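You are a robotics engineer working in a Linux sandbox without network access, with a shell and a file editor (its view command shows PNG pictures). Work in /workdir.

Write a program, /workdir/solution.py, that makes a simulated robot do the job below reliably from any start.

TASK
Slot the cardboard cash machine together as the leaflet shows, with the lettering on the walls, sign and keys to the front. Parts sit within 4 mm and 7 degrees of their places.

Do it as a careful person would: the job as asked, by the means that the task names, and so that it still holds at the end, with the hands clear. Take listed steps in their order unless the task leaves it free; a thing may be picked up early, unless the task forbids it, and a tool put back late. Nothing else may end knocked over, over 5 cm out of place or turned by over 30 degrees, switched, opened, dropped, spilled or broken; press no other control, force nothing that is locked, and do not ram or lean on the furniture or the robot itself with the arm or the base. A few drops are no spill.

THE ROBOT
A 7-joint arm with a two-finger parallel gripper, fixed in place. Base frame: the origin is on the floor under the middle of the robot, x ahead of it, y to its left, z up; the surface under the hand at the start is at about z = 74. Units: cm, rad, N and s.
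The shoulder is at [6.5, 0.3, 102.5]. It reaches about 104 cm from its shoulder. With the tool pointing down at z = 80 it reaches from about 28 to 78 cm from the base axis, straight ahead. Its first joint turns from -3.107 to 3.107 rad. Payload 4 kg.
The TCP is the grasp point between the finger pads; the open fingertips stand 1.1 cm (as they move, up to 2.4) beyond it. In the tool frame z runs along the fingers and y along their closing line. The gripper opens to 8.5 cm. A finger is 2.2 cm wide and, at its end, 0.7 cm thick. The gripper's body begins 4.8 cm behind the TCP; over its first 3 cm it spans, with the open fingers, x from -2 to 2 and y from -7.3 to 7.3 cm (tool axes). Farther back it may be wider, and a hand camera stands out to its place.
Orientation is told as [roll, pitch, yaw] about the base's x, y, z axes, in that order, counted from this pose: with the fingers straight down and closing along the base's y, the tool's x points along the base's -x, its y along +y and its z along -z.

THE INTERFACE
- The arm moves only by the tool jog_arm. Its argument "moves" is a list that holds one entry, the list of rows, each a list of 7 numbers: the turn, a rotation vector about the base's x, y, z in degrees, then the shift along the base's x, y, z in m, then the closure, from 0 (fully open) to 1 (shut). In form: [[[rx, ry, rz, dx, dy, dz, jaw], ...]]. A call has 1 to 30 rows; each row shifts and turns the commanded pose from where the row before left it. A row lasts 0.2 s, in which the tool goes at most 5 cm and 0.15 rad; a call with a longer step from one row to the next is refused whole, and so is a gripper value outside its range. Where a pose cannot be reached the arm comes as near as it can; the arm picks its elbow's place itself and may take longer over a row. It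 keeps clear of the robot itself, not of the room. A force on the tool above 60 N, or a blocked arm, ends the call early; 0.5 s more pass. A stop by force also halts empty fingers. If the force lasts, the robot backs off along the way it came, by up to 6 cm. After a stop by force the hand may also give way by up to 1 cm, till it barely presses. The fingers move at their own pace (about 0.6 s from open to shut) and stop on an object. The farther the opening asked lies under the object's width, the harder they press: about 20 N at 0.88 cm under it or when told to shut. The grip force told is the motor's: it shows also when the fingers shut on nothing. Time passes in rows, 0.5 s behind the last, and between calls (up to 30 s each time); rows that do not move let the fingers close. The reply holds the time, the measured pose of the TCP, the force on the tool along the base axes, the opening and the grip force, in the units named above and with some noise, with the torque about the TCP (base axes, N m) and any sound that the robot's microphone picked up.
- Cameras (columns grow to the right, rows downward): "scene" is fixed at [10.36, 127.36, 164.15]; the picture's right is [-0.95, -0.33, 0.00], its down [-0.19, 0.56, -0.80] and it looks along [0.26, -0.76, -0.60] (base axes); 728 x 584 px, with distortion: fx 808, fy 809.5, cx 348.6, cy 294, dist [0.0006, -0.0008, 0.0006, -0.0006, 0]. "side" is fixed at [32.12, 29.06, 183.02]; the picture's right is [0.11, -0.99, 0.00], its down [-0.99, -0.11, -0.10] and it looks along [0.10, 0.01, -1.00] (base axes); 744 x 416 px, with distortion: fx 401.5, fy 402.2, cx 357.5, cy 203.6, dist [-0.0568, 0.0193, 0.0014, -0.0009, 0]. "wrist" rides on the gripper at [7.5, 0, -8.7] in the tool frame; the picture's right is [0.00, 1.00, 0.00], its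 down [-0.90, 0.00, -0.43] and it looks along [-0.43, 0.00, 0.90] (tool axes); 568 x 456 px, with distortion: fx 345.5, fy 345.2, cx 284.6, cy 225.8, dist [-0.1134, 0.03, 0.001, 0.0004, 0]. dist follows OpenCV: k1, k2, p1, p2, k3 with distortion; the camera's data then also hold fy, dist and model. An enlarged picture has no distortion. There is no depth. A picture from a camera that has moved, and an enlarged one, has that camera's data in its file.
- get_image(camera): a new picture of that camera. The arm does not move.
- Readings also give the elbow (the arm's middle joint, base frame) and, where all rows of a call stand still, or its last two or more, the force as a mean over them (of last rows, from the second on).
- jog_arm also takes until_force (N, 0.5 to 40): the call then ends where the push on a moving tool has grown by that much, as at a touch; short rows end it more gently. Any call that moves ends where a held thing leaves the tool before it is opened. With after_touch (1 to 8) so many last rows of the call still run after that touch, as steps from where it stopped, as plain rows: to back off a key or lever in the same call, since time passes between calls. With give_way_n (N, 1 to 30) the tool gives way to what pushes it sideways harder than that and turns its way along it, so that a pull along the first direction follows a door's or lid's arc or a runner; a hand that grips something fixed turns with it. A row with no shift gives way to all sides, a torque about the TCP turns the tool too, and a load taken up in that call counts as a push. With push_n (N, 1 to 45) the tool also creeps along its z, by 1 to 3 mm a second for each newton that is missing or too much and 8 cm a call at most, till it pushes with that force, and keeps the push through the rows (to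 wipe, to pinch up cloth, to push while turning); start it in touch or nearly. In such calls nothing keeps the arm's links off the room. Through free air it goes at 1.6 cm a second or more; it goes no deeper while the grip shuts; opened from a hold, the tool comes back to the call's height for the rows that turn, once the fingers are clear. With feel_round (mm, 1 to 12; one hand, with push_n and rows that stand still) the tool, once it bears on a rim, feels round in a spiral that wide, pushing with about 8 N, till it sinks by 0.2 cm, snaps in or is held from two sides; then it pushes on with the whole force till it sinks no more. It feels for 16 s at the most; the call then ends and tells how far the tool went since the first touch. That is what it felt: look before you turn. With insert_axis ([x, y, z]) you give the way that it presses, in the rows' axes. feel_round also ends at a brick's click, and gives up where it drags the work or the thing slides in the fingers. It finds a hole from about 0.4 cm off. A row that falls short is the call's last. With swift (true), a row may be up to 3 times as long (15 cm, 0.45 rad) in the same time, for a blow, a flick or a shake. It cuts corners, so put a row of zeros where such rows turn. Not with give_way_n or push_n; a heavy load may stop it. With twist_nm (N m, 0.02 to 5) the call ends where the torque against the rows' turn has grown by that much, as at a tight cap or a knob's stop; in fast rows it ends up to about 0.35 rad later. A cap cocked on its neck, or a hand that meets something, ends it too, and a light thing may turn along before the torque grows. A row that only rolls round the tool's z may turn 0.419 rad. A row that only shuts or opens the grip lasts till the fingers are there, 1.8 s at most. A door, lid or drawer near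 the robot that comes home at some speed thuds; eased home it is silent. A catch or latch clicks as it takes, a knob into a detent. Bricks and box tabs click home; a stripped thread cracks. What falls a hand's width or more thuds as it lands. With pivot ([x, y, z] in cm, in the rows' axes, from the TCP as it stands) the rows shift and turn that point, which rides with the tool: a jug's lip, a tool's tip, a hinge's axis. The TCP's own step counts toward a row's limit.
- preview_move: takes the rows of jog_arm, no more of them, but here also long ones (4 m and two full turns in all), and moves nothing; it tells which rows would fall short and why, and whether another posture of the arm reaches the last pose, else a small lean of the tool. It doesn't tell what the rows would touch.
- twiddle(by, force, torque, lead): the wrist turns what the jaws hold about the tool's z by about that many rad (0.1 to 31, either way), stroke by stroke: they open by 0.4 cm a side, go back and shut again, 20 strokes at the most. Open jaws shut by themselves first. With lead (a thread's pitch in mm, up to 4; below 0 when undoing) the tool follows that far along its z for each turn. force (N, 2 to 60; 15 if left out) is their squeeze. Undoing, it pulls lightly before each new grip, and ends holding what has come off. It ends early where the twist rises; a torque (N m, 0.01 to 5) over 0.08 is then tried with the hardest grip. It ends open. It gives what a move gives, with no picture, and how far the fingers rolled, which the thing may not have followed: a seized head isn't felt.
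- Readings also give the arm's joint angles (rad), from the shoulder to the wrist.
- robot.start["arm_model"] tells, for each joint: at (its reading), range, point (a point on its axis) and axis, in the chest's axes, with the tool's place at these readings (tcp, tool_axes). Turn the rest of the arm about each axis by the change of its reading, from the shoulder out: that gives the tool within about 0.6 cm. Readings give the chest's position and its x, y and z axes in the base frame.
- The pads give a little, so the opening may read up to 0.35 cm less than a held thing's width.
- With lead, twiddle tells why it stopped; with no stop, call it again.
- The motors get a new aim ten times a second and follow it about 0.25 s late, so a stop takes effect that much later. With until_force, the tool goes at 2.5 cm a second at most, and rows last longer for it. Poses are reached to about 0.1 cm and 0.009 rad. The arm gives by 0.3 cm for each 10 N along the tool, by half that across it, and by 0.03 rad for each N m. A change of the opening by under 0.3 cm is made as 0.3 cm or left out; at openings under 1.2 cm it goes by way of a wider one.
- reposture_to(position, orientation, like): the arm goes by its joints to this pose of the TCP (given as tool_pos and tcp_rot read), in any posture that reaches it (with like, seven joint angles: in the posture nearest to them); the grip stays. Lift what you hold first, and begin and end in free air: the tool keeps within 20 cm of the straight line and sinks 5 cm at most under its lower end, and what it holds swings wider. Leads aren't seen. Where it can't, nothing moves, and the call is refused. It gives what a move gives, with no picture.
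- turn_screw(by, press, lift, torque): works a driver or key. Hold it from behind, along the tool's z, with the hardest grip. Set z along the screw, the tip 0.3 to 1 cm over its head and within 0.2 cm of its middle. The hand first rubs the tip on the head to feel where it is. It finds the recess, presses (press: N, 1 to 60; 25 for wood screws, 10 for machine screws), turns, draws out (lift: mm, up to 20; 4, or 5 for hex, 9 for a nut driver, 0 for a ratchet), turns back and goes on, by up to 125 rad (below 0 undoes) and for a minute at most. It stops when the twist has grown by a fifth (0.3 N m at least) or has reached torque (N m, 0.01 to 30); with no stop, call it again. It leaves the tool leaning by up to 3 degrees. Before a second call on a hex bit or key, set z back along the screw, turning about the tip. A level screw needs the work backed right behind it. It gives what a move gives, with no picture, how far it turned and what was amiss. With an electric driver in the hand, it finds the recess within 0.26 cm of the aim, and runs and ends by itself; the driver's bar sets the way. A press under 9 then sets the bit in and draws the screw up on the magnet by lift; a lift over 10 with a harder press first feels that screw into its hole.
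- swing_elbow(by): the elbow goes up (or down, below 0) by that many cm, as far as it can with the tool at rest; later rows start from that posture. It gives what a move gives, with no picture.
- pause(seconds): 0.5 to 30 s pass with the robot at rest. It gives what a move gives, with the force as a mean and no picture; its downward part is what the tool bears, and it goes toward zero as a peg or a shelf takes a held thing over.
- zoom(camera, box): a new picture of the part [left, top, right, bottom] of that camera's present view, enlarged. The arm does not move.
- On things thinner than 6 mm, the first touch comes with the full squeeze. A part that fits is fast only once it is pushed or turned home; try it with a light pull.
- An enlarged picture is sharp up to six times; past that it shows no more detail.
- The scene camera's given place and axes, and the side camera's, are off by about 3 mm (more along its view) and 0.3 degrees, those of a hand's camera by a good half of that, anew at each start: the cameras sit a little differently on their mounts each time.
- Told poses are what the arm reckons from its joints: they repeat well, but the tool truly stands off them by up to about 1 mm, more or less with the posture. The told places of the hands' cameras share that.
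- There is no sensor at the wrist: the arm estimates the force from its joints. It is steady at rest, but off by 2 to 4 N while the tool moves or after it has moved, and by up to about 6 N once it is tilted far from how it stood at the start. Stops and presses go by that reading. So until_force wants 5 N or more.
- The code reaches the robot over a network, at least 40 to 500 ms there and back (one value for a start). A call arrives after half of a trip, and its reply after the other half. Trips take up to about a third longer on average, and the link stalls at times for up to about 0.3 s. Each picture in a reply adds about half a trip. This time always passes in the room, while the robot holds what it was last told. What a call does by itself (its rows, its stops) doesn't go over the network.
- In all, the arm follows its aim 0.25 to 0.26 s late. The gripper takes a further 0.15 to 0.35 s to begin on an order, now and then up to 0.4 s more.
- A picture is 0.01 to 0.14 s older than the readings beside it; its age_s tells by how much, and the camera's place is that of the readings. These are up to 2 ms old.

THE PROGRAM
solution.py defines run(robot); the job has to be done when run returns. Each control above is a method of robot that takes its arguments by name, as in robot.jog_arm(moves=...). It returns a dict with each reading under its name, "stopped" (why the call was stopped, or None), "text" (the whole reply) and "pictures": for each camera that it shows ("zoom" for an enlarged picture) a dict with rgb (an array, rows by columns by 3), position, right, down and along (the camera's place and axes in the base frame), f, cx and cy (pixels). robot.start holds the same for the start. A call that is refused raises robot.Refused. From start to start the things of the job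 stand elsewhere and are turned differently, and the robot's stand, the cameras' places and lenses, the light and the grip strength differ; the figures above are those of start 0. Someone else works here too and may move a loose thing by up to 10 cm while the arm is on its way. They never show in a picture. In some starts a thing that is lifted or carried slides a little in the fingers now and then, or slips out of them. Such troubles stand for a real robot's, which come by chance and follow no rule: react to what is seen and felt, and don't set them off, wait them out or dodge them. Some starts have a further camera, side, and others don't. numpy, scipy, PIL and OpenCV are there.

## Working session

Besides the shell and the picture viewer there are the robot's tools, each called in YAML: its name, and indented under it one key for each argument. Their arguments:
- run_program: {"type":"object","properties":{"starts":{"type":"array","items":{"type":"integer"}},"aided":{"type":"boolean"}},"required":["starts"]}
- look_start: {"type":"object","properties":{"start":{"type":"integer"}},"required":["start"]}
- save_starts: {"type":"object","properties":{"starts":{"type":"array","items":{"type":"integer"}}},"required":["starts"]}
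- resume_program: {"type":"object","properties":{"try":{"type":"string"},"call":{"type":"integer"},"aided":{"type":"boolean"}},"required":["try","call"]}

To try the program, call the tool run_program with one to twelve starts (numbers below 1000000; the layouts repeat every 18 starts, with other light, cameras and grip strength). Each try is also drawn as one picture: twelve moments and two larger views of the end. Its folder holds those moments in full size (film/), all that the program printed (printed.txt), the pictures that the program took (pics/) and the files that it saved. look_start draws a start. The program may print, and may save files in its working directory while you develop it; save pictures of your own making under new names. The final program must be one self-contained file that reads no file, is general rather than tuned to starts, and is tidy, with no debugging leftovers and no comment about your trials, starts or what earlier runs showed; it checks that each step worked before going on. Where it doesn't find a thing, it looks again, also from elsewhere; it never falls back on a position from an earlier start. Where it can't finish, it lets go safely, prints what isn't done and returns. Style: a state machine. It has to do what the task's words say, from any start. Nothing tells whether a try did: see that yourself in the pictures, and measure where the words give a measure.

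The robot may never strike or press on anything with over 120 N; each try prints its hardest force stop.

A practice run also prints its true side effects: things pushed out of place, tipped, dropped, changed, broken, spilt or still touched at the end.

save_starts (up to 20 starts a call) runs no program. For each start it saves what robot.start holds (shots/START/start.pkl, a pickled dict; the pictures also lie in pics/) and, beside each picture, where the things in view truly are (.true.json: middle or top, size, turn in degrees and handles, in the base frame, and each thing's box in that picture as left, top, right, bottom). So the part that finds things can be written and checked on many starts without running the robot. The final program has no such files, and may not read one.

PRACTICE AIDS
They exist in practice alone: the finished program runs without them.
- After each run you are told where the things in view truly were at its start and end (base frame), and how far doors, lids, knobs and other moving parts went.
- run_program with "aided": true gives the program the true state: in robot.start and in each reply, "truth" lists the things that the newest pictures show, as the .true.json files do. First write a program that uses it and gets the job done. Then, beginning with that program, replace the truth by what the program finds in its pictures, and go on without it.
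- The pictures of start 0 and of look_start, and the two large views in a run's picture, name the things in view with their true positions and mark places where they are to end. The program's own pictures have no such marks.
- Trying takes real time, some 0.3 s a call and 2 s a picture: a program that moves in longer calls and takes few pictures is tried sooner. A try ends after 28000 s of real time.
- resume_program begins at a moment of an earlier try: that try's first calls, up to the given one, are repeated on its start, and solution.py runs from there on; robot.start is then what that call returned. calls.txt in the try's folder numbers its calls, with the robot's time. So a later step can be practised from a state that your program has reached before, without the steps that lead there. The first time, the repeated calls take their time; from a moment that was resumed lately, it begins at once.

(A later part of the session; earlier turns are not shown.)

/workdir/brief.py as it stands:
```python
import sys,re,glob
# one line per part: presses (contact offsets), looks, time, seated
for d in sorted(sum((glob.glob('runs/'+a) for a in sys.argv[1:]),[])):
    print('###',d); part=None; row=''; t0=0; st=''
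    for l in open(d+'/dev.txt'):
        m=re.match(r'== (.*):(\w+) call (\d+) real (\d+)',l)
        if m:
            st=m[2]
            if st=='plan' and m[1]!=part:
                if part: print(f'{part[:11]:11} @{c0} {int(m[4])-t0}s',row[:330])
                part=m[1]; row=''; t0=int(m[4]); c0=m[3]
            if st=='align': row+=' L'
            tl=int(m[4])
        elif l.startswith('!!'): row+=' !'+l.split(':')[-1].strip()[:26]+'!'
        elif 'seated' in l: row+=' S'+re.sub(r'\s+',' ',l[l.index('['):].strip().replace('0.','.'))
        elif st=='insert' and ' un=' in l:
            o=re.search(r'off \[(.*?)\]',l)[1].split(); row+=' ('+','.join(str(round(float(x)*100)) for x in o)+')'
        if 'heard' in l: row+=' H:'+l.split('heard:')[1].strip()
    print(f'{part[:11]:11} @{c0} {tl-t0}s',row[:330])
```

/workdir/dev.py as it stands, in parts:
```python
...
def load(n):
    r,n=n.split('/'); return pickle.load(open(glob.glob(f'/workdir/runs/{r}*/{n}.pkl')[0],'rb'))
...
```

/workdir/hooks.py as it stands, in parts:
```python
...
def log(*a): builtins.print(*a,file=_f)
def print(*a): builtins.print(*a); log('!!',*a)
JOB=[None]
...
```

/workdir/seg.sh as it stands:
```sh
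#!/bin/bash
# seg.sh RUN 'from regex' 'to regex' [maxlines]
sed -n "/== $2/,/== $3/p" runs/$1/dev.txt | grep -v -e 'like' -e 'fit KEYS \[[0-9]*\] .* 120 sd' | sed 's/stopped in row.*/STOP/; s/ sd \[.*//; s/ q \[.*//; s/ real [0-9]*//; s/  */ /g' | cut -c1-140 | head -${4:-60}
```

```bash
cd /workdir && cat src/f_find.py; cat build.py
```

```text
# ----------------------------------------------------------------------------
# Finding things
# ----------------------------------------------------------------------------

def racked():
    """The kit as it is laid out on its mat, in its own frame."""
    return [(BASE, np.eye(4)), (CUTTING_MAT, np.eye(4)), *((p.shape, p.rack) for p in PARTS if p.rack is not None)]


def find_kit(view):
    """The kit's rough pose, from the blue mat with the brown base on it."""
    xs, ys = np.arange(-70.0, 130), np.arange(-130.0, 130)
    ground = np.stack([*np.meshgrid(xs, ys), np.full((len(ys), len(xs)), SURFACE + 1.5)], -1)
    pixels = view.project(ground)
    rgb = view.sample(pixels) + 8
    blue = np.log(rgb[..., 2] / rgb[..., 0])
    shown = view.shows(pixels)
    blue = (shown & (blue > np.mean(np.percentile(blue[shown], (80, 99.3))))).astype(np.float32)
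    around = np.stack([*np.meshgrid(np.arange(-50.0, 51), np.arange(-50.0, 51)), np.zeros((101, 101))], -1)
    guesses = []
    for heading in range(0, 360, 3):
        p = around @ turn(Z, heading)

        def inside(shape, margin):
            return ((p > shape.low - margin) & (p < shape.high + margin))[..., :2].all(-1)

        template = 3.0 * inside(CUTTING_MAT, 0) - 2.0 * inside(CUTTING_MAT, 8) - 4.0 * inside(BASE, 0)
        _, score, _, (i, j) = cv2.minMaxLoc(cv2.matchTemplate(blue, template.astype(np.float32), cv2.TM_CCORR))
        guesses.append((-score, xs[i + 50], ys[j + 50], heading))
    kit, fits = Group(racked()), []
    for _, x, y, heading in sorted(guesses)[:4]:
        guess = pose((x, y, SURFACE - TABLE), turn(Z, heading))
        rough = Fit(kit, guess, spread((1.5, 1.5, 0.2), (0.1, 0.1, 3)), [view], most=700)
        fits.append(Fit(kit, rough.T, spread(0.3, (0.2, 0.2, 0.4)), [view], most=700))
    return max(fits, key=lambda fit: fit.support)


# Ranges of log(red / green), log(blue / green) and log(brightness), counted from the mat's colour.
COLOURS = {
    'red': ((0.52, 9), (-0.55, 0.25), (-1.3, 9)),
    'yellow': ((0.15, 0.55), (-9, -0.72), (-0.8, 9)),
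    'green': ((-0.4, 0.14), (-9, -0.75), (-0.3, 9)),
    'mint': ((-0.05, 0.17), (-0.65, -0.3), (-0.9, 9)),
    'blue': ((-9, -0.1), (-0.1, 0.4), (0.0, 9)),
    'teal': ((-0.06, 0.17), (-0.36, -0.13), (-0.6, 9)),
    'purple': ((0.25, 0.9), (0.1, 9), (-1.2, 9)),
    'orange': ((0.45, 1.1), (-1.1, -0.45), (-0.9, 9)),
    'card': ((0.22, 0.62), (-0.85, -0.36), (-1.3, 9)),
    'white': ((0.06, 0.33), (-0.38, -0.12), (-0.5, 9)),
    'grey': ((0.08, 0.42), (-0.42, -0.04), (-9, 9)),
}


def remembered(method):
    """Keep a method's results in the memory of its object."""
    def recall(self, key):
        if (method, key) not in self.memory:
            self.memory[method, key] = method(self, key)
        return self.memory[method, key]
    return recall


class Clues:
    """What a view shows of parts that are looked for: colours, and edges that no known body accounts for."""

    def __init__(self, view, kit, bodies):
        self.view, self.kit, self.bodies, self.memory = view, kit, bodies, {}
        logs = np.log(view.rgb + 8)
        tone = np.stack([logs[..., 0] - logs[..., 1], logs[..., 2] - logs[..., 1], logs.max(2)], -1)
        ground = apply(kit, grid(CUTTING_MAT.low, CUTTING_MAT.high, 1.0, MAT))
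        pixels = view.project(ground)[view.sees(ground, bodies)]
        mat = view.sample(pixels[None], tone)[0] if len(pixels) else np.zeros((0, 3))
        mat = mat[mat[:, 1] - mat[:, 0] > 0.15]
        self.tone = tone - np.float32(np.median(mat, 0) if len(mat) > 10 else (-0.14, 0.17, 4.8))
        self.per_cm = view.f[0] / norm(view.onto(view.size / 2, kit[2, 3] + MAT) - view.eye)

    @remembered
    def tint(self, colour):
        """How well each pixel goes with a colour, from -1 to 1. An overexposed one goes weakly with many."""
        low, high = np.float32(COLOURS[colour]).T
        clipped = np.float32(0.3) * (self.view.rgb > 247)
        fits, may_fit = (np.minimum(self.tone + c[..., [0, 2, 1]] - low, high - self.tone + c[..., 1:2]).min(2) / 0.04
                         for c in (0 * clipped, clipped))
        most = self.standing_out() if colour == 'white' else 1 - 1.5 * clipped[..., 1]
        return np.float32(np.maximum(fits, may_fit.clip(-1, 0.4)).clip(-1, most))

    @remembered
    def new_tint(self, colour):
        """The same, without what the known bodies explain. Beyond the mat, much looks like card."""
        def cover(points, value):
            cv2.fillConvexPoly(most, cv2.convexHull(self.view.project(points).clip(-9e3, 9e3).astype(np.int32)), value)

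        most = np.full_like(self.tint(colour), colour != 'card')
        around = apply(self.kit, grid(CUTTING_MAT.low - 2, CUTTING_MAT.high + 2, 1.0, MAT))
        cover(around[apply(inv(self.view.T), around)[:, 2] > 5], 1)
        for shape, T in self.bodies[2:]:
            for prism in (p for p in shape.prisms if p.colour == colour):
                cover(apply(T, Shape(prism).corners), 0)
        return np.minimum(self.tint(colour), most)

    def standing_out(self):
        """How much brighter each pixel is than any long stretch of the picture that it lies in."""
        light = self.tone[..., 2].astype(np.float32)
        small = cv2.resize(light, None, fx=4 / self.per_cm, fy=4 / self.per_cm, interpolation=cv2.INTER_AREA)
        ground = np.full_like(small, -9)
        for a in np.radians(np.arange(0, 180, 15)):
            dx, dy = round(14 * np.cos(a)), round(14 * np.sin(a))
            line = cv2.line(np.zeros((29, 29), np.uint8), (14 - dx, 14 - dy), (14 + dx, 14 + dy), 1)
            ground = np.maximum(ground, cv2.morphologyEx(small, cv2.MORPH_OPEN, line))
        return ((light - cv2.resize(ground, light.shape[::-1]) - 0.05) / 0.08).clip(-0.1, 1)

    @cached_property
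    def new_edges(self):
        """The strength of unexplained edges in eight directions, at 8 pixels a centimetre."""
        scale = 8 / self.per_cm
        rgb = cv2.resize(self.view.rgb, None, fx=scale, fy=scale, interpolation=cv2.INTER_AREA)
        dx, dy = (cv2.Sobel(rgb, -1, k, 1 - k) / 4 / (rgb.mean(2, keepdims=True) + 60) for k in (1, 0))
        across = np.array([norm(dy * np.cos(a) - dx * np.sin(a), axis=2) for a in np.arange(8) * np.pi / 8])
        contrast = (across - 1.5 * np.roll(across, 4, 0) - 0.02).clip(0)
        unknown, points = np.ones(rgb.shape[:2], np.float32), Group(self.bodies[1:]).edges[:, 0]
        for pixel in self.view.project(points[self.view.sees(points, self.bodies)]) * scale:
            cv2.circle(unknown, pixel.astype(int).tolist(), 2, 0, -1)
        return (contrast / (contrast + 0.08) * unknown).astype(np.float16)

    @remembered
    def lines(self, slack):
        """The new edges, widened by so many pixels."""
        disc = cv2.getStructuringElement(cv2.MORPH_ELLIPSE, (2 * slack + 1,) * 2)
        wide = np.array([cv2.GaussianBlur(cv2.dilate(np.float32(e), disc), (0, 0), slack / 2) for e in self.new_edges])
        return np.float16(wide - 0.5 * wide.mean(0))

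    def match(self, shape, poses, tint):
        """For each pose: the share of the shape's skin that shows its colour, less the share that does not."""
        rows, colours = shape.skin
        chosen = thinned(np.flatnonzero(colours != 'any'), 160)
        (points, normals), colours = rows[chosen].transpose(1, 0, 2), colours[chosen]
        R, p = poses[:, :3, :3], poses[:, :3, 3]
        facing = (np.einsum('nij,ni->nj', R, unit(self.view.eye - p)) @ normals.T).clip(0)
        pixels = self.view.project(points @ R.transpose(0, 2, 1) + p[:, None])
        facing *= self.view.shows(pixels) * np.where(np.isin(colours, ('green', 'blue')), 3, 1)
        return sum((self.view.sample(pixels[:, colours == c], tint(c)) * facing[:, colours == c]).sum(1)
                   for c in set(colours)) * 4 / len(points)

    def outline(self, shape, poses, slack):
        """For each pose: how well new edges run along the shape's outline."""
        p, along, n1, n2 = thinned(shape.edges, 499).transpose(1, 0, 2)
        to_eye = np.einsum('nij,ni->nj', poses[:, :3, :3], self.view.eye - poses[:, :3, 3])
        n, i = thinned(np.argwhere((to_eye @ n1.T) * (to_eye @ n2.T) < 0), 50 * len(poses)).T
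        a, b = (self.view.project(np.einsum('nij,nj->ni', poses[n, :3, :3], q) + poses[n, :3, 3])
                for q in (p[i], p[i] + 0.1 * along[i]))
        lines, shown = self.lines(slack), self.view.shows(a)
        u, v = (a * shown[:, None] * 8 / self.per_cm).astype(int).clip(0, np.array(lines.shape[:0:-1]) - 1).T
        found = lines[np.rint(np.arctan2(*(b - a).T[::-1]) * 8 / np.pi).astype(int) % 8, v, u] * shown
        return np.bincount(n, found, len(poses)) / np.bincount(n, minlength=len(poses)).clip(1)


def grid(low, high, spacing, z):
    x, y = np.meshgrid(*(np.arange(low[i], high[i], spacing) for i in (0, 1)))
    return np.c_[x.ravel(), y.ravel(), np.full(x.size, z)]


ATTITUDES = [np.eye(3), turn(Y, 90), turn(X, 90), turn(Y, -90), turn(X, -90), turn(X, 180)]


class Relief:
    """The heights, in the kit's frame, on which a part can come to rest: the table, the mat and the bodies.

    What juts out high above the machine's sides is left out, since a part can lie under it.
    """

    def __init__(self, kit, bodies):
        self.heights = np.full((640, 640), TABLE, np.float32)
        for shape, T in bodies:
            if shape is not ROOM:
                points = apply(inv(kit) @ T, np.vstack([shape.edges[:, 0], shape.skin[0][:, 0]]))
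                points = points[(points[:, 2] < 5) | (np.abs(np.abs(points[:, 1]) - 9.6) > 0.75)]
                np.maximum.at(self.heights, self.cells(points), points[:, 2])
        self.heights = cv2.morphologyEx(self.heights, cv2.MORPH_CLOSE, np.ones((7, 7)))

    @staticmethod
    def cells(points):
        return tuple((4 * points[..., k] + 320).astype(int).clip(0, 639) for k in (0, 1))

    def under(self, points):
        return self.heights[self.cells(points)]

    def rest(self, shape, poses, tilts=()):
        """The poses lowered till the shape touches, and tilted by these angles where that lets it sink."""
        points = np.vstack([thinned(shape.edges[:, 0], 120), thinned(shape.skin[0][:, 0], 80)]) - shape.middle

        def lowered(R):
            arms = points @ R.transpose(0, 2, 1)
            needs = self.under(arms + poses[:, None, :3, 3]) - arms[..., 2]
            return arms, needs, needs.max(1)

        poses = poses @ pose(shape.middle)
        arms, needs, poses[:, 2, 3] = lowered(poses[:, :3, :3])
        for angle in np.radians(tilts):
            bearing = (needs - poses[:, 2:3, 3] + angle * points.std()).clip(0)
            axes = unit(np.cross(np.einsum('nk,nki->ni', bearing, arms), Z))
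            R = Rotation.from_rotvec(angle * axes).as_matrix() @ poses[:, :3, :3]
            tried = lowered(R)
            lower = tried[2] < poses[:, 2, 3]
            for old, new in zip((poses[:, :3, :3], arms, needs, poses[:, 2, 3]), (R, *tried)):
                old[lower] = new[lower]
        return poses @ pose(-shape.middle)


def spots(colour, height, clues, relief):
    """Places of the kit's frame that newly show a colour at a height above the relief, the likeliest first."""
    points = grid(CUTTING_MAT.low - 14, CUTTING_MAT.high + 14, 0.5, 0)
    points[:, 2] = relief.under(points) + height
    total, seen = np.zeros(len(points)), np.zeros(len(points))
    for c in clues:
        fits = c.new_tint(colour).clip(0)
        peak = cv2.GaussianBlur(fits, (0, 0), 0.6 * c.per_cm) - cv2.blur(fits, (int(14 * c.per_cm),) * 2)
        pixels = c.view.project(apply(c.kit, points))
        shown = c.view.shows(pixels)
        total[shown] += peak[tuple(pixels[shown].astype(int).T[::-1])]
        seen += shown
    worth = total / (seen + 0.7)
    points, found = points[np.argsort(-worth)[:np.sum(worth > 0.06)]], []
    while len(points) and len(found) < 3:
        found.append(points[0])
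        points = points[norm((points - points[0])[:, :2], axis=1) > 3]
    return found


def guesses(shape, attitude, spot, doubt, clues, relief):
    """Resting poses that best explain the clues, with the origin of the attitude within a doubt of a spot."""
    rng, kit = np.random.default_rng(0), clues[0].kit
    around = apply(kit, spot + doubt * np.array([X, -X, Y, -Y, 0 * Z]))
    clues = sorted(clues, key=lambda c: -c.view.sees(around, c.bodies).sum() - c.per_cm / 100)[:4]

    def scattered(poses, copies, shift, lean, twist):
        poses = np.repeat(poses, copies, 0)
        turns = rng.normal(size=(len(poses), 3)) * np.radians([lean, lean, twist])
        poses[:, :3, :3] = Rotation.from_rotvec(turns).as_matrix() @ poses[:, :3, :3]
        poses[:, :2, 3] += rng.normal(size=(len(poses), 2)) * shift
        return poses

    poses = np.array([pose(spot, turn(Z, heading)) @ attitude for heading in range(0, 360, 15)])
    fine = 25 / norm(shape.high - shape.low)
    for copies, shift, lean, twist, tilts, slack, kept in (
            (round(45 * doubt), doubt, 3, 7, (25, 15, 8, 4), 5, 40), (20, 0.6, 6, 2 * fine, (8, 4, 2), 3, 16),
            (25, 0.25, 3, fine, (3, 1.5), 2, 10), (25, 0.1, 1.5, 0.4 * fine, (1,), 1, 3)):
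        poses = relief.rest(shape, np.vstack([poses, scattered(poses, copies, shift, lean, twist)]), tilts)
        score = sum(c.match(shape, kit @ poses, c.new_tint).clip(0) + 2 * c.outline(shape, kit @ poses, slack)
                    for c in clues)
        order, best = np.argsort(-score), []
        while len(order) and len(best) < kept:
            best.append(order[0])
            order = order[norm((poses[order] - poses[order[0]]) * (4, 4, 4, 1), axis=(1, 2)) > 0.8]
        poses = poses[best]
    return list(zip(score[best], kit @ poses))


def likeness(shape, fit, clues):
    """How well a fitted shape agrees with the views, in its edges and in its colours: about 1 at best."""
    matches = sorted(c.match(shape, fit.T[None], c.tint)[0] for c in clues)
    return fit.support * np.interp(np.mean(matches[-2:]), (-0.3, 0.15, 1.5), (0, 0.9, 1.2))


def conviction(shape, fit, clues):
    """The likeness, weighed with how much of the outline no other body accounts for."""
    outlines = sorted(c.outline(shape, fit.T[None], 1)[0] for c in clues)
    return 0.75 * likeness(shape, fit, clues) + 0.45 * np.mean(outlines[-2:]) + 0.015 * (fit.T[2, 2] > 0.9)


def search(shape, clues, sites):
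    """For each attitude: fits of a shape that lies where its colours show, or near one of the sites."""
    bodies, views = clues[0].bodies, [c.view for c in clues]
    relief, obstacles = Relief(clues[0].kit, bodies), Obstacles(bodies)
    rows, colours = shape.skin
    for R in ATTITUDES:
        on_top = colours[rows[:, 1] @ R[2] > 0.5]
        colour = next(c for c in COLOURS if c in (colours if set(on_top) == {'any'} else on_top))
        patch = rows[colours == colour, 0] @ R.T
        attitude = pose(-np.r_[patch[:, :2].mean(0), 0], R)
        height = np.percentile(patch[:, 2], 70) - (shape.corners @ R.T)[:, 2].min()
        seeds = [(spot, max(0.9, 0.5 * norm(patch[:, :2].std(0)))) for spot in spots(colour, height, clues, relief)]
        found = [g for spot, doubt in seeds + [(site, 4.5) for site in sites]
                 for g in guesses(shape, attitude, spot, doubt, clues, relief)]
        rough = (Fit(shape, T, spread(0.25, 6), views, bodies, 120) for _, T in sorted(found, key=lambda g: -g[0])[:3])
        fits = (Fit(shape, fit.T, spread(0.1, 3), views, bodies, 120) for fit in rough)
        yield [fit for fit in fits if obstacles.gap(shape, fit.T, 0.1) > -0.4]
import glob,sys,pickle,base64
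# build.py            -> final;  build.py dev [upto=N] [limit=S] [from=RUN:label[:nth]]
src=''.join(open(f).read() for f in sorted(glob.glob('/workdir/src/[a-y]_*.py')))
if sys.argv[1:2]==['dev']:
    o={}
    for a in sys.argv[2:]:
        k,v=a.split('=')
        if k=='from':
            run,label,*n=v.split('/'); L=pickle.load(open(glob.glob(f'/workdir/runs/{run}')[0]+'/log.pkl','rb'))
            call,label,data=[s for s in L['states'] if s[1]==label][int(n[0]) if n else 0]
            o.update(state=base64.b64encode(data).decode(),at=label.split(':')[1],call=call); print('resume',run,'call',call)
        elif k=='tail': o['tail']=v
        else: o[k]=int(v)
    src+='\n\nOPTIONS='+repr(o)+'\n'+open('/workdir/hooks.py').read()+(open(o['tail']).read() if 'tail' in o else '')
else: src+=open('/workdir/src/z_run.py').read()
open('/workdir/solution.py','w').write(src)
compile(src,'solution.py','exec'); print(len(src.splitlines()),'lines')
```

```bash
cd /workdir && cat runs/026_start60/printed.txt | head -20; python brief.py '026_start60' | grep 'left side'; ./seg.sh 026_start60 'right side wall:carry' 'left side wall:plan' 70 | cut -c1-190
```

```text
fitted 19 sim 867.2 real 2081
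left side w @252 382s  L (-2,-3,161) (2,3,123) (-2,10,114) (0,-15,124) (13,-7,125) (-13,-11,124) (-15,-1,104) (-14,-2,102) L (-5,-6,164) (3,-12,95) (-5,-6,81) (22,14,115) (11,8,104) (12,-25,117) (11,-6,103) L (-11,-15,166) (1,-39,111) (3,-31,111) (-15,16,116) (-21,30,114) (22,17,112) (32,15,114) L (-43,-18,161) (-34,-11,121) (-27,-6,4) S[-.17 -.05 .0
== right side wall:carry call 233
snapshot failed Can't pickle <class '<run_path>.Obstacles'>: import of module '<run_path>' failed
 235 jog 20 t 365.8 off [ 0.10 -0.02 13.57] rot [ 0.02 -0.39 0.15] F [-1.7, 0.9, -0.8] w 0.59 26.9
 236 jog 23 un=8 t 371.0 off [ 0.01 -0.00 2.39] rot [ 0.02 0.47 -0.32] F [-2.5, 0.9, 0.8] w 0.59 26.5 14s 
== right side wall:align call 236
snapshot failed Can't pickle <class '<run_path>.Obstacles'>: import of module '<run_path>' failed
 fit group [237] [ 0.02 0.07 0.01 -0.01 0.05 -0.03] 0.98/0.67 292
 fit group [238] [ 0.03 0.03 -0.02 -0.16 0.18 -0.21] 0.96/0.67 219
 fit SIDE [237, 238] [-0.13 0.02 0.07 -0.04 0.00 0.25] 0.96/0.62 340
 fit SIDE [237, 238] [-0.16 0.02 0.11 0.01 0.13 0.28] 0.96/0.63 340
 fit SIDE [237, 238] [-0.00 0.00 -0.00 0.03 -0.02 0.05] 0.95/0.62 340
== right side wall:insert call 238
snapshot failed Can't pickle <class '<run_path>.Obstacles'>: import of module '<run_path>' failed
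 239 jog 2 un=8 t 374.2 off [-0.10 0.02 1.60] rot [ 0.08 -0.06 -0.03] F [-2.5, 1.0, -0.4] w 0.59 26.5 6s 
 240 jog 13 un=6 t 376.1 off [0.06 0.02 1.18] rot [ 0.08 -0.06 -0.03] F [-2.1, 2.5, 0.6] w 0.59 26.3 6s STOP
 241 jog 15 t 379.7 off [0.13 0.08 1.15] rot [ 0.08 -0.23 0.03] F [-4.0, 0.7, 6.8] w 0.59 26.3
 242 jog 10 un=8 t 381.3 off [0.05 0.12 1.14] rot [ 0.08 -0.23 0.03] F [-2.7, 0.2, 2.1] w 0.59 26.4 6s STOP
 243 jog 15 un=6 t 383.6 off [-0.06 -0.08 1.05] rot [0.08 0.17 0.03] F [-3.8, -1.1, 1.1] w 0.59 26.1 8s STOP
 244 jog 15 t 387.2 off [-0.01 -0.07 1.02] rot [ 0.23 -0.06 0.11] F [-5.8, -0.6, 6.6] w 0.59 25.9
 245 jog 9 un=8 t 388.9 off [-0.02 -0.07 1.01] rot [ 0.23 -0.23 0.06] F [-3.7, 0.1, 0.4] w 0.59 26.4 8s STOP
 246 jog 14 un=6 t 391.2 off [-0.02 -0.09 1.01] rot [-0.02 -0.23 0.08] F [-2.1, 2.0, -0.1] w 0.59 26.1 9s STOP
 247 jog 15 t 394.8 off [-0.10 -0.10 0.55] rot [-0.02 0.34 0.08] F [-4.5, 1.4, 2.4] w 0.59 26.5
 248 jog 6 un=8 t 397.0 off [-0.12 -0.10 0.09] rot [-0.02 0.06 0.08] F [-3.2, 0.4, 0.6] w 0.59 26.5 9s STOP
== right side wall:release call 248
snapshot failed Can't pickle <class '<run_path>.Obstacles'>: import of module '<run_path>' failed
 249 jog 1 t 398.2 off [-0.04 -0.03 0.07] rot [-0.02 0.06 0.08] F [-2.5, 0.7, 0.0] w 1.67 0.1 4s 
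 250 jog 4 t 399.6 [58.4, 20.45, 88.33] F [-4.3, 0.0, -0.3] w 1.67 0.0 4s 
== right side wall:verify call 250
snapshot failed Can't pickle <class '<run_path>.Obstacles'>: import of module '<run_path>' failed
 fit group [251] [ 0.06 0.01 -0.04 0.00 0.01 0.07] 0.98/0.69 500
 fit group [252] [ 0.06 0.02 -0.00 -0.17 0.19 -0.23] 0.97/0.63 291
 fit SIDE [251, 252] [-0.02 -0.01 -0.00 0.56 -0.00 0.24] 0.97/0.61 487
 seated right side wall [-0.17 -0.05 0.14 0.52 0.09 0.23]
== right side wall:choose call 252 mem 328
snapshot failed Can't pickle <class '<run_path>.Obstacles'>: import of module '<run_path>' failed
== left side wall:plan call 252
```

```bash
cd /workdir && cat hooks.py | head -150
```

```text
import resource,pickle,time,io,base64,zlib,traceback,builtins
np.set_printoptions(precision=2,suppress=True,linewidth=200,floatmode='fixed')
def show(T):
    d=unstep(T); return np.r_[d[:3],np.degrees(d[3:])]
LOG=dict(calls=0,views=[],fits=[],label='',t0=time.time(),states=[],sim=0,brief=[])
_f=open('dev.txt','w',buffering=1)
def log(*a): builtins.print(*a,file=_f)
def print(*a): builtins.print(*a); log('!!',*a)
JOB=[None]
def hook(robot):
    def wrap(name):
        f=getattr(robot,name)
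        def g(**k):
            t=time.time(); LOG['calls']+=name!='preview_move' or COUNT_PREVIEW
            try: r=f(**k)
            except robot.Refused as e: log('   REFUSED',name,e); raise
            if 'tool_pos' in r:
                LOG['sim']=r['t']; j=JOB[0]; off=''
                if j is not None and j.held is not None and j.goal is not None:
                    j.arm.note(r); off=f"off {j.bench.kit[:3,:3].T@j.offset()} rot {np.degrees(j.bench.kit[:3,:3].T@Rotation.from_matrix((j.arm.tool@j.held@inv(j.goal))[:3,:3]).as_rotvec())}"
                log(f"   {LOG['calls']} {name[:3]}",len(k['moves'][0]) if 'moves' in k else '',*[f'{x[:2]}={k[x]}' for x in k if x not in('moves','position','orientation','like')],'t',r['t'],off or r['tool_pos'],'F',r['contact_force'],'w',r['gripper_width'],r['grip_force'],*(('q',np.round(r['joint angles'],1).tolist()) if len(k.get('moves',[[0]*9])[0])>8 and 'until_force' not in k else ()),f'{time.time()-t:.0f}s',(r['stopped'] or '')[:48],*[f'{x}:{r[x]}' for x in r if x not in KEYS0 and not x.startswith('stopped')])
            elif name=='preview_move' and 'fall' in r['text']: log('   preview',len(k['moves'][0]),r['text'][:300])
            return r
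        setattr(robot,name,g)
    for n in ('jog_arm','reposture_to','preview_move','zoom','get_image','swing_elbow','pause'): wrap(n)
COUNT_PREVIEW=True
KEYS0={'stopped','text','t','tool_pos','tcp_rot','contact_force','torque','gripper_width','grip_force','joint angles','elbow','chest position','chest axes','pictures',"joints allow a turn about the tool's z of",'mean force','hardest press of base, trunk or arm so far','stops so far'}
_look=Eyes.look
def look(self,name,points=None):
    v=_look(self,name,points); v.call=LOG['calls']
    LOG['views'].append(dict(call=v.call,name=name,T=v.T,tool=self.arm.tool,width=self.arm.width,joints=self.arm.joints,label=LOG['label'])); return v
Eyes.look=look
SHAPES={id(v):k for k,v in list(globals().items()) if isinstance(v,Shape)}
_fit=Fit.__init__
def fit(self,shape,guess,basis,views,*a,**k):
    _fit(self,shape,guess,basis,views,*a,**k)
    if 'seed' not in k: tell(self,shape,guess,basis,views)
_best=Fit.best
def best(*a):
    f=_best(*a); tell(f,*a[:4]); return f
Fit.best=best
def tell(self,shape,guess,basis,views):
    n=SHAPES.get(id(shape),'group'); calls=[getattr(v,'call',0) for v in views]
    if not LOG.get('quiet'):
        log('     fit',n,calls,show(inv(guess)@self.T),f'{self.support:.2f}/{self.merit:.2f}',self.count,'sd',norm(self.doubt[:3],axis=1))
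        LOG['fits'].append(dict(name=n,guess=guess,basis=basis,T=self.T,calls=calls,viewT=[v.T for v in views],label=LOG['label'],support=self.support,matches=[(getattr(m[0],'call',0),m[0].project(apply(self.T,m[1])).astype(np.float32),m[4].astype(np.float32)) for m in self.matches]))
Fit.__init__=fit
def quiet(name,tell=None):
    f=globals()[name]
    def g(*a,**k):
        LOG['quiet']=True; t=time.time()
        try: r=f(*a,**k)
        finally: LOG['quiet']=False
        if tell: log('    ',name,tell(r,*a),f'{time.time()-t:.0f}s')
        return r
    globals()[name]=g
quiet('find_kit'); _find=Bench.find
def find(self,part,views,least):
    LOG['quiet']=True; t=time.time(); LOG['conv']=[]
    try: _find(self,part,views,least)
    finally: LOG['quiet']=False
    log('     find',part.name,len(views),show(self.at[part]) if part in self.at else None,[(round(c,2),*(inv(self.kit)@T)[:3,3].round(1).tolist()) for c,T in sorted(LOG['conv'],key=lambda x:-x[0])[:3]],f'{time.time()-t:.0f}s')
Bench.find=find
_conv=conviction
def conviction(shape,fit,clues):
    r=float(_conv(shape,fit,clues)); LOG['conv'].append((r,fit.T)); return r
_sway=Bench.sway
def sway(self,*a):
    r=_sway(self,*a); log('     sway',r,np.degrees([self.at[w][1,2] for w in self.swaying()])); return r
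Bench.sway=sway
quiet('choose_grasp',lambda g,*a:g and f"c{g.cost:.2f} w{g.width} o{g.opening:.1f} r{g.release:.1f} tcp{g.tool[:3,3]} z{g.tool[:3,2]} cam{g.tool[:3,0]}")
_like=likeness
def likeness(shape,fit,tints):
    r=_like(shape,fit,tints)
    if not LOG.get('quiet'): log(f'     like {r:.2f}')
    return r
class P(pickle.Pickler):
    def persistent_id(self,o):
        if isinstance(o,Part): return ('part',o.name)
        if o is JOB[0].robot: return ('robot',0)
        if isinstance(o,np.ndarray):
            if o.size>20000: return ('none',0)
            for p in PARTS:
                if o is p.rack: return ('rack',p.name)
        if isinstance(o,type) and globals().get(o.__name__) is o and o.__name__ in('Job','Arm','Eyes','Pilot','Bench','Chain','View','Grasp','Hunt'): return ('class',o.__name__)
def snapshot(j):
    b=io.BytesIO(); P(b,protocol=2).dump(j); return zlib.compress(b.getvalue())
def restore(data,robot):
    PART={p.name:p for p in PARTS}
    class U(pickle.Unpickler):
        def persistent_load(self,i): return {'part':lambda:PART[i[1]],'robot':lambda:robot,'none':lambda:None,'rack':lambda:PART[i[1]].rack,'class':lambda:globals()[i[1]]}[i[0]]()
    return U(io.BytesIO(zlib.decompress(data))).load()
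class Halt(BaseException): pass
def trace(name):
    f=getattr(Job,name)
    def g(self):
        JOB[0]=self; LOG['label']=f'{self.part.name if self.part else ""}:{name}'
        if name=='choose' and len(self.bench.fitted)>=LOG.get('upto',99): raise Halt
        if time.time()-LOG['t0']>LOG.get('limit',1e9): raise Halt
        log(f"== {LOG['label']} call {LOG['calls']} real {time.time()-LOG['t0']:.0f}"+f' mem {resource.getrusage(0).ru_maxrss//1024}'*(name=='choose'))
        try: LOG['states'].append((LOG['calls'],LOG['label'],snapshot(self)))
        except Exception as e: log('snapshot failed',e)
        if name=='choose': dump()
        r=f(self)
        if name=='verify' and self.part in self.bench.at: log('     seated',self.part.name,show(inv(self.part.place)@self.bench.at[self.part]))
        return r
    setattr(Job,name,g)
for n in [n for n in 'survey choose scan plan approach grip carry align align_again insert release verify recover finish set_down put_back inspect'.split() if hasattr(Job,n)]: trace(n)
def dump(**k): pickle.dump({**LOG,**k},open('log.pkl','wb'))
def run(robot):
    hook(robot); LOG.update(OPTIONS)
    if 'state' in OPTIONS:
        j=restore(base64.b64decode(OPTIONS['state']),robot); state=getattr(j,OPTIONS['at']); LOG['calls']=OPTIONS['call']; LOG['state']=None
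    else: j=Job(robot); state=j.survey
    JOB[0]=j
    try: j.run(state)
    except Halt: pass
    except Exception: print(traceback.format_exc()[-900:])
    finally: dump(kit=j.bench.kit,mounts=j.eyes.mounts)
    builtins.print('fitted',len(j.bench.fitted),'sim',LOG['sim'],'real',round(time.time()-LOG['t0']))
PATIENCE=OPTIONS.get('patience',3)
```

```bash
cd /workdir && python - <<'EOF'
import re
s=open('hooks.py').read()
s=s.replace("        if o is JOB[0].robot: return ('robot',0)\n","        if o is JOB[0].robot: return ('robot',0)\n        if isinstance(o,(Obstacles,Shape)): return ('none',0)\n")
open('hooks.py','w').write(s)
EOF
./seg.sh 026_start60 'left side wall:carry' 'front wall:plan' 200 | grep -v snapshot | cut -c1-150 | head -120
```

```text
== left side wall:carry call 262
 264 jog 16 t 421.8 off [-0.06 -0.02 13.16] rot [-0.19 0.06 0.14] F [-2.2, 0.6, 1.7] w 0.59 25.7
 265 jog 22 un=8 t 426.9 off [-0.05 -0.04 2.29] rot [-0.27 0.17 0.18] F [-3.4, 0.0, 0.3] w 0.59 26.2 12s 
== left side wall:align call 265
 fit group [266] [ 0.17 -0.02 0.03 -0.03 -0.04 0.06] 0.95/0.62 429
 fit group [267] [-0.09 -0.03 -0.08 0.04 0.00 -0.11] 0.95/0.70 169
 fit SIDE [266, 267] [-0.03 0.03 0.21 -0.12 0.01 0.11] 0.97/0.67 385
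 fit SIDE [266, 267] [-0.06 0.03 0.23 -0.13 -0.01 0.11] 0.95/0.67 385
 fit SIDE [266, 267] [-0.00 0.00 0.00 0.00 0.02 0.01] 0.97/0.66 384
== left side wall:insert call 267
 268 jog 2 un=8 t 429.8 off [-0.02 -0.03 1.61] rot [ 0.06 -0.09 -0.29] F [-1.4, 0.0, 1.1] w 0.59 26.3 5s 
 269 jog 13 un=6 t 431.6 off [0.02 0.03 1.23] rot [ 0.06 -0.09 -0.29] F [-2.8, 0.0, 2.5] w 0.59 25.6 5s STOP
 270 jog 15 t 435.3 off [0.04 0.10 1.23] rot [ 0.10 -0.26 -0.43] F [-4.8, 1.6, 7.2] w 0.59 25.4
 271 jog 11 un=8 t 436.9 off [-0.02 0.10 1.14] rot [ 0.18 -0.26 -0.46] F [-4.4, -1.0, 2.2] w 0.59 26.1 6s STOP
 272 jog 15 un=6 t 439.3 off [-0.00 -0.15 1.24] rot [ 0.10 -0.26 -0.54] F [-3.2, 0.1, 2.1] w 0.59 26.0 9s STOP
 273 jog 15 t 443.0 off [ 0.08 -0.06 1.24] rot [ 0.38 -0.49 -0.43] F [-4.1, 2.7, 7.0] w 0.59 25.9
 274 jog 11 un=8 t 444.7 off [ 0.13 -0.07 1.25] rot [ 0.10 -0.61 -0.54] F [-3.6, 2.2, 1.9] w 0.59 25.9 6s STOP
 275 jog 16 un=6 t 446.9 off [-0.13 -0.11 1.24] rot [ 0.10 -0.61 -0.54] F [-4.0, 1.3, 1.1] w 0.59 26.0 8s STOP
 276 jog 15 t 450.6 off [-0.10 -0.00 1.04] rot [ 0.18 -0.72 -0.46] F [-3.9, -0.6, 4.9] w 0.59 25.6
 277 jog 9 un=8 t 452.3 off [-0.15 -0.01 1.04] rot [-0.02 -0.78 -0.43] F [-3.1, 0.0, 2.0] w 0.59 25.6 6s STOP
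 278 jog 15 t 455.9 off [-0.11 -0.03 1.02] rot [ 0.30 -0.72 -0.45] F [-4.7, 0.1, 8.6] w 0.59 26.2
 279 jog 9 un=8 t 457.6 off [-0.14 -0.02 1.02] rot [ 0.18 -0.72 -0.40] F [-4.3, 1.6, 2.2] w 0.59 26.0 6s STOP
 280 jog 2 t 458.6 off [-0.18 -0.21 1.80] rot [ 0.02 -0.20 -0.51] F [-1.6, 1.7, 1.8] w 0.59 25.5 3s 
== left side wall:align call 280
 fit group [281] [ 0.12 0.04 0.05 -0.05 -0.07 -0.14] 0.95/0.61 407
 fit group [282] [-0.06 -0.07 -0.06 -0.01 0.04 0.01] 0.98/0.77 131
 fit SIDE [281, 282] [ 0.09 0.04 0.12 -0.11 0.11 0.23] 0.99/0.64 385
 fit SIDE [281, 282] [ 0.17 0.02 0.09 -0.10 0.26 0.09] 0.98/0.64 385
 fit SIDE [281, 282] [-0.01 -0.00 0.00 0.01 -0.00 -0.00] 0.99/0.64 380
== left side wall:insert call 282
 283 jog 2 un=8 t 461.4 off [-0.05 -0.06 1.64] rot [ 0.04 -0.07 -0.24] F [-1.8, 0.5, 1.7] w 0.59 25.7 4s 
 284 jog 13 un=6 t 463.8 off [ 0.03 -0.12 0.95] rot [ 0.03 -0.65 -0.36] F [-4.4, 0.8, 0.4] w 0.59 26.3 6s STOP
 285 jog 15 t 467.4 off [ 0.02 -0.06 0.92] rot [ 0.03 -0.65 -0.24] F [-3.8, 0.0, 8.6] w 0.59 25.9
 286 jog 9 un=8 t 469.0 off [-0.05 -0.06 0.81] rot [ 0.20 -0.19 -0.08] F [-2.9, 2.2, 1.6] w 0.59 26.5 6s STOP
 287 jog 13 un=6 t 470.9 off [0.22 0.14 1.15] rot [ 0.20 -0.13 -0.19] F [-4.1, 1.3, 1.4] w 0.59 26.2 6s STOP
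 288 jog 15 t 474.7 off [0.20 0.16 1.14] rot [ 0.28 -0.25 -0.23] F [-3.1, -0.4, 6.8] w 0.59 25.7
 289 jog 10 un=8 t 476.3 off [0.11 0.08 1.04] rot [-0.00 -0.13 -0.17] F [-3.7, -0.9, 1.3] w 0.59 26.1 5s STOP
 290 jog 14 un=6 t 478.5 off [ 0.12 -0.25 1.17] rot [ 0.20 -0.48 -0.19] F [-4.3, 0.7, 2.3] w 0.59 26.3 6s STOP
 291 jog 15 t 482.1 off [ 0.13 -0.14 1.13] rot [ 0.27 -0.65 -0.34] F [-1.8, -0.2, 7.6] w 0.59 26.0
 292 jog 10 un=8 t 483.9 off [ 0.11 -0.06 1.03] rot [ 0.43 -0.65 -0.23] F [-2.3, 2.0, 2.1] w 0.59 25.7 7s STOP
 293 jog 2 t 484.9 off [ 0.08 -0.35 1.83] rot [ 0.04 -0.25 -0.36] F [-1.3, 0.6, 0.1] w 0.59 25.8 4s 
== left side wall:align call 293
 fit group [294] [ 0.13 0.04 0.04 -0.02 -0.07 -0.14] 0.95/0.60 413
 fit group [295] [-0.08 -0.04 -0.07 -0.03 -0.02 -0.06] 0.99/0.79 136
 fit SIDE [294, 295] [ 0.13 0.01 0.09 -0.11 0.57 0.14] 0.96/0.64 380
 fit SIDE [294, 295] [ 0.15 0.01 0.08 -0.09 0.60 0.15] 0.97/0.64 380
 fit SIDE [294, 295] [-0.00 0.00 0.00 -0.01 -0.03 0.01] 0.97/0.64 382
== left side wall:insert call 295
 296 jog 2 un=8 t 487.8 off [-0.11 -0.15 1.66] rot [0.07 0.25 0.15] F [-2.9, 0.8, 0.3] w 0.59 25.7 4s 
 297 jog 14 un=6 t 489.9 off [ 0.01 -0.39 1.11] rot [-0.02 0.13 0.07] F [-1.5, 0.3, 0.2] w 0.59 26.2 5s STOP
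 298 jog 15 t 493.5 off [ 0.04 -0.30 1.10] rot [0.06 0.02 0.10] F [-3.8, -0.6, 6.5] w 0.59 26.2
 299 jog 10 un=8 t 495.1 off [ 0.03 -0.31 1.11] rot [ 0.18 -0.16 0.11] F [-3.8, 2.4, 2.1] w 0.59 25.6 6s STOP
 300 jog 15 un=6 t 497.2 off [-0.15 0.16 1.16] rot [-0.18 0.08 0.02] F [-1.7, -0.9, 4.1] w 0.59 25.6 6s STOP
 301 jog 15 t 500.8 off [-0.14 0.31 1.13] rot [ 0.30 -0.16 -0.06] F [-1.9, 0.7, 8.7] w 0.59 26.3
 302 jog 10 un=8 t 502.4 off [-0.21 0.30 1.14] rot [ 0.06 -0.04 -0.02] F [-3.5, -0.4, 3.6] w 0.59 25.8 5s STOP
 303 jog 15 un=6 t 504.7 off [0.22 0.17 1.12] rot [ 0.02 -0.15 -0.17] F [-4.9, -1.9, 1.4] w 0.59 26.1 7s STOP
 304 jog 15 t 508.3 off [0.34 0.21 1.11] rot [ 0.26 -0.16 -0.10] F [-4.3, 0.0, 9.5] w 0.59 26.2
 305 jog 10 un=8 t 510.0 off [0.32 0.15 1.14] rot [-0.02 -0.04 -0.10] F [-4.5, 0.1, 2.4] w 0.59 25.6 8s STOP
 306 jog 2 t 511.0 off [0.25 0.18 1.95] rot [ 0.02 0.13 -0.06] F [-2.5, 1.3, -0.9] w 0.59 26.0 3s 
== left side wall:align call 306
 fit group [307] [ 0.17 0.01 0.01 0.00 -0.03 -0.02] 0.95/0.60 451
 fit group [308] [-0.09 -0.00 -0.06 0.06 -0.02 -0.25] 1.00/0.73 173
 fit SIDE [307, 308] [ 0.02 0.01 0.13 -0.03 1.26 0.15] 0.99/0.66 383
 fit SIDE [307, 308] [ 0.01 0.01 0.14 -0.02 1.25 0.15] 0.99/0.67 383
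 fit SIDE [307, 308] [ 0.00 0.00 -0.00 0.00 0.01 0.01] 0.99/0.67 383
== left side wall:insert call 308
 309 jog 3 un=8 t 514.0 off [-0.43 -0.18 1.61] rot [0.08 0.10 0.29] F [-2.9, 2.3, 2.1] w 0.59 26.1 5s 
 310 jog 13 un=6 t 515.9 off [-0.34 -0.11 1.21] rot [0.08 0.10 0.29] F [-3.3, 0.4, 2.2] w 0.59 26.4 5s STOP
 311 jog 15 t 519.5 off [-0.26 -0.11 0.75] rot [0.28 0.22 0.32] F [-4.5, 2.2, 0.3] w 0.59 25.7
 312 jog 8 un=8 t 521.9 off [-0.27 -0.06 0.04] rot [0.20 0.10 0.30] F [-3.7, 0.8, 2.7] w 0.59 25.8 9s STOP
== left side wall:release call 312
 313 jog 1 t 523.1 off [-0.32 -0.10 0.03] rot [0.16 0.10 0.26] F [-1.6, 0.6, 0.7] w 1.67 0.2 4s 
 314 jog 4 t 524.6 [52.76, 37.37, 86.65] F [-1.1, -1.2, 0.7] w 1.67 0.2 2s 
== left side wall:verify call 314
 fit group [315] [ 0.08 -0.00 0.05 -0.07 -0.05 -0.16] 0.96/0.63 469
 fit group [316] [-0.09 -0.05 -0.06 -0.00 0.04 -0.02] 0.99/0.76 162
 fit SIDE [315, 316] [ 0.01 0.04 0.03 -0.14 0.13 -0.10] 0.99/0.68 490
 seated left side wall [-0.17 -0.05 0.03 0.13 0.25 0.34]
== left side wall:choose call 316 mem 328
== front wall:plan call 316
```

```bash
cd /workdir && cat t12.py; python t12.py 026_start60 315 316; python - <<'EOF'
import pickle,numpy as np
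np.set_printoptions(precision=3,suppress=True)
L=pickle.load(open('/workdir/runs/026_start60/log.pkl','rb'))
print(L['kit']); print(L['mounts'])
EOF
```

```text
from dev import *
import sys
def fits(run,calls,out,cols=3,size=(640,512),raw=False):
    L,V=runviews(run); ims=[]
    for c in calls:
        v=next(v for v in V if v.call==c)
        im=np.ascontiguousarray(cv2.imread(v.file))
        if not raw:
            last={}
            for f in L['fits']:
                for cc,px,w in f['matches']:
                    if cc==c: last[f['name']]=(px,w)
            for px,w in last.values():
                for q,ww in zip(px,w): cv2.circle(im,tuple(np.rint(q*16).astype(int)),14,(0,255,0) if ww>.15 else (0,0,255),-1,cv2.LINE_AA,4)
        cv2.putText(im,f'{c} {v.label}',(5,18),0,0.6,(255,255,0),2)
        ims.append(im)
    montage(ims,cols,out,size)
if __name__=='__main__':
    a=[x for x in sys.argv[2:] if x!='raw']
    fits('runs/'+sys.argv[1],[int(x) for x in a],'v/o.png',cols=2 if len(a) in(2,4) else min(3,len(a)),raw='raw' in sys.argv)
[[ 1.     0.001 -0.    60.111]
 [-0.001  1.     0.    29.019]
 [ 0.    -0.     1.    76.593]
 [ 0.     0.     0.     1.   ]]
{'wrist': array([[ 1.   ,  0.001,  0.001, -0.037],
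       [-0.001,  1.   , -0.001,  0.002],
       [-0.001,  0.001,  1.   ,  0.167],
       [ 0.   ,  0.   ,  0.   ,  1.   ]]), 'scene': array([[ 1.   , -0.005,  0.002, -0.492],
       [ 0.005,  1.   , -0.003, -0.258],
       [-0.002,  0.003,  1.   ,  0.07 ],
       [ 0.   ,  0.   ,  0.   ,  1.   ]])}
```

View /workdir/v/o.png

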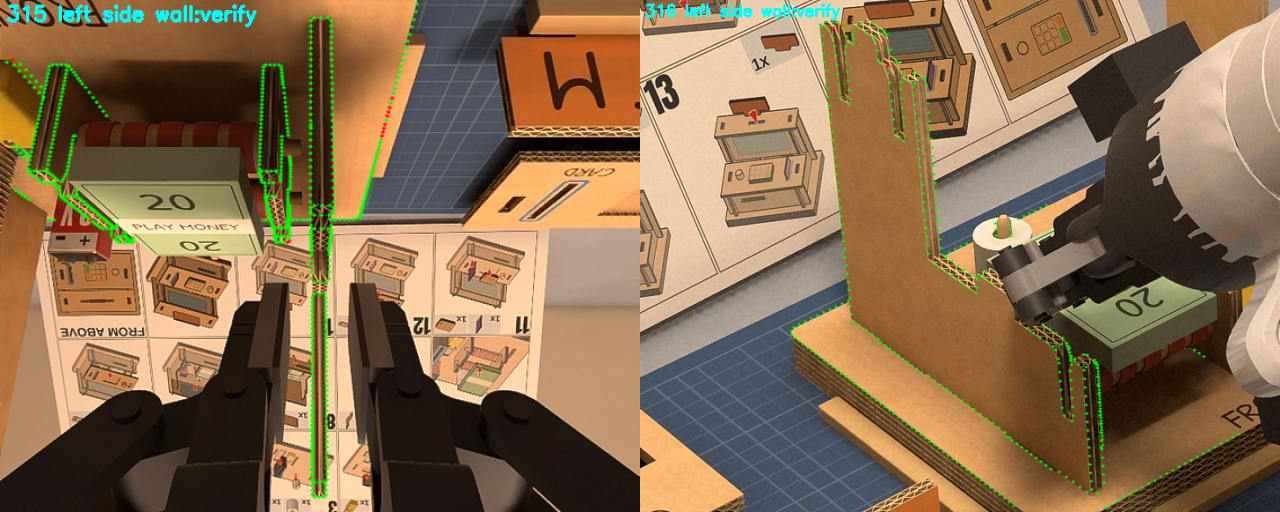

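```bash
cd /workdir && python brief.py '01[5-9]*' > /tmp/b1.txt 2>/dev/null; python brief.py '02[2346]*' >> /tmp/b1.txt 2>/dev/null; python - <<'EOF'
import re,collections,numpy as np
D=collections.defaultdict(list)
for l in open('/tmp/b1.txt'):
    if l.startswith('###'): run=l.split('/')[-1].strip(); continue
    name=l[:11].strip()
    if '!' in l: continue
    t=re.findall(r'\((-?\d+),(-?\d+),(-?\d+)\)',l)
    if t: D[name].append((run,len(t),l.count('L '),int(t[-1][0]),int(t[-1][1])))
for n,v in D.items():
    a=np.array([x[1:] for x in v])
    print(f'{n:12s} n={len(v)} tries mean {a[:,0].mean():.1f} max {a[:,0].max()} looks>1 {(a[:,1]>1).sum()} max {a[:,1].max()} x {a[:,2].mean():.1f}±{a[:,2].std():.1f} y {a[:,3].mean():.1f}±{a[:,3].std():.1f}', [(x[0],x[1]) for x in v if x[1]>6])
EOF
```

```text
motor        n=23 tries mean 1.4 max 3 looks>1 0 max 1 x 2.0±3.3 y 1.0±4.3 []
receipt rol  n=23 tries mean 2.2 max 3 looks>1 1 max 2 x 2.3±2.8 y 0.9±2.2 []
card sleeve  n=27 tries mean 2.5 max 15 looks>1 5 max 5 x 1.2±4.6 y 1.3±5.8 [('015_start10', 15)]
right beare  n=27 tries mean 1.4 max 3 looks>1 1 max 2 x 1.6±3.6 y -0.9±3.8 []
battery      n=25 tries mean 1.3 max 2 looks>1 2 max 2 x 3.6±3.4 y 0.2±3.5 []
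left bearer  n=26 tries mean 1.3 max 3 looks>1 1 max 2 x 1.0±3.9 y -1.0±3.9 []
back roller  n=26 tries mean 2.5 max 33 looks>1 2 max 6 x 4.2±3.2 y 1.6±4.4 [('017_start31', 33)]
front rolle  n=25 tries mean 1.2 max 2 looks>1 0 max 1 x 0.7±3.7 y 3.3±3.9 []
money        n=24 tries mean 1.2 max 3 looks>1 1 max 2 x 7.5±4.3 y 0.8±3.6 []
right side   n=28 tries mean 3.2 max 12 looks>1 6 max 4 x -2.7±5.2 y -3.2±4.8 [('017_start23', 12), ('022_start44', 7), ('024_start14', 10), ('026_start60', 7)]
left side w  n=28 tries mean 3.7 max 25 looks>1 8 max 4 x -2.0±6.8 y -1.7±5.0 [('015_start10', 9), ('026_start60', 25)]
front wall   n=24 tries mean 2.3 max 3 looks>1 0 max 1 x 2.3±2.6 y 2.0±8.3 []
back wall    n=23 tries mean 4.8 max 20 looks>1 3 max 5 x -8.0±53.1 y 0.9±7.7 [('017_start28', 13), ('022_start50', 20), ('023_start4', 11)]
screen       n=22 tries mean 2.2 max 3 looks>1 0 max 1 x 2.7±4.5 y 4.5±3.7 []
deck         n=22 tries mean 1.4 max 4 looks>1 0 max 1 x 2.7±4.4 y 2.6±3.5 []
card         n=16 tries mean 4.4 max 28 looks>1 1 max 5 x 4.1±3.2 y 2.2±3.8 [('018_start25', 28)]
roof         n=20 tries mean 2.4 max 13 looks>1 3 max 2 x 0.7±8.1 y -0.1±6.5 [('017_start34', 7), ('026_start60', 13)]
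sign         n=20 tries mean 1.2 max 3 looks>1 0 max 1 x 2.1±4.5 y -1.9±4.7 []
key block    n=19 tries mean 1.2 max 2 looks>1 1 max 2 x 2.7±4.2 y 1.2±4.3 []
```

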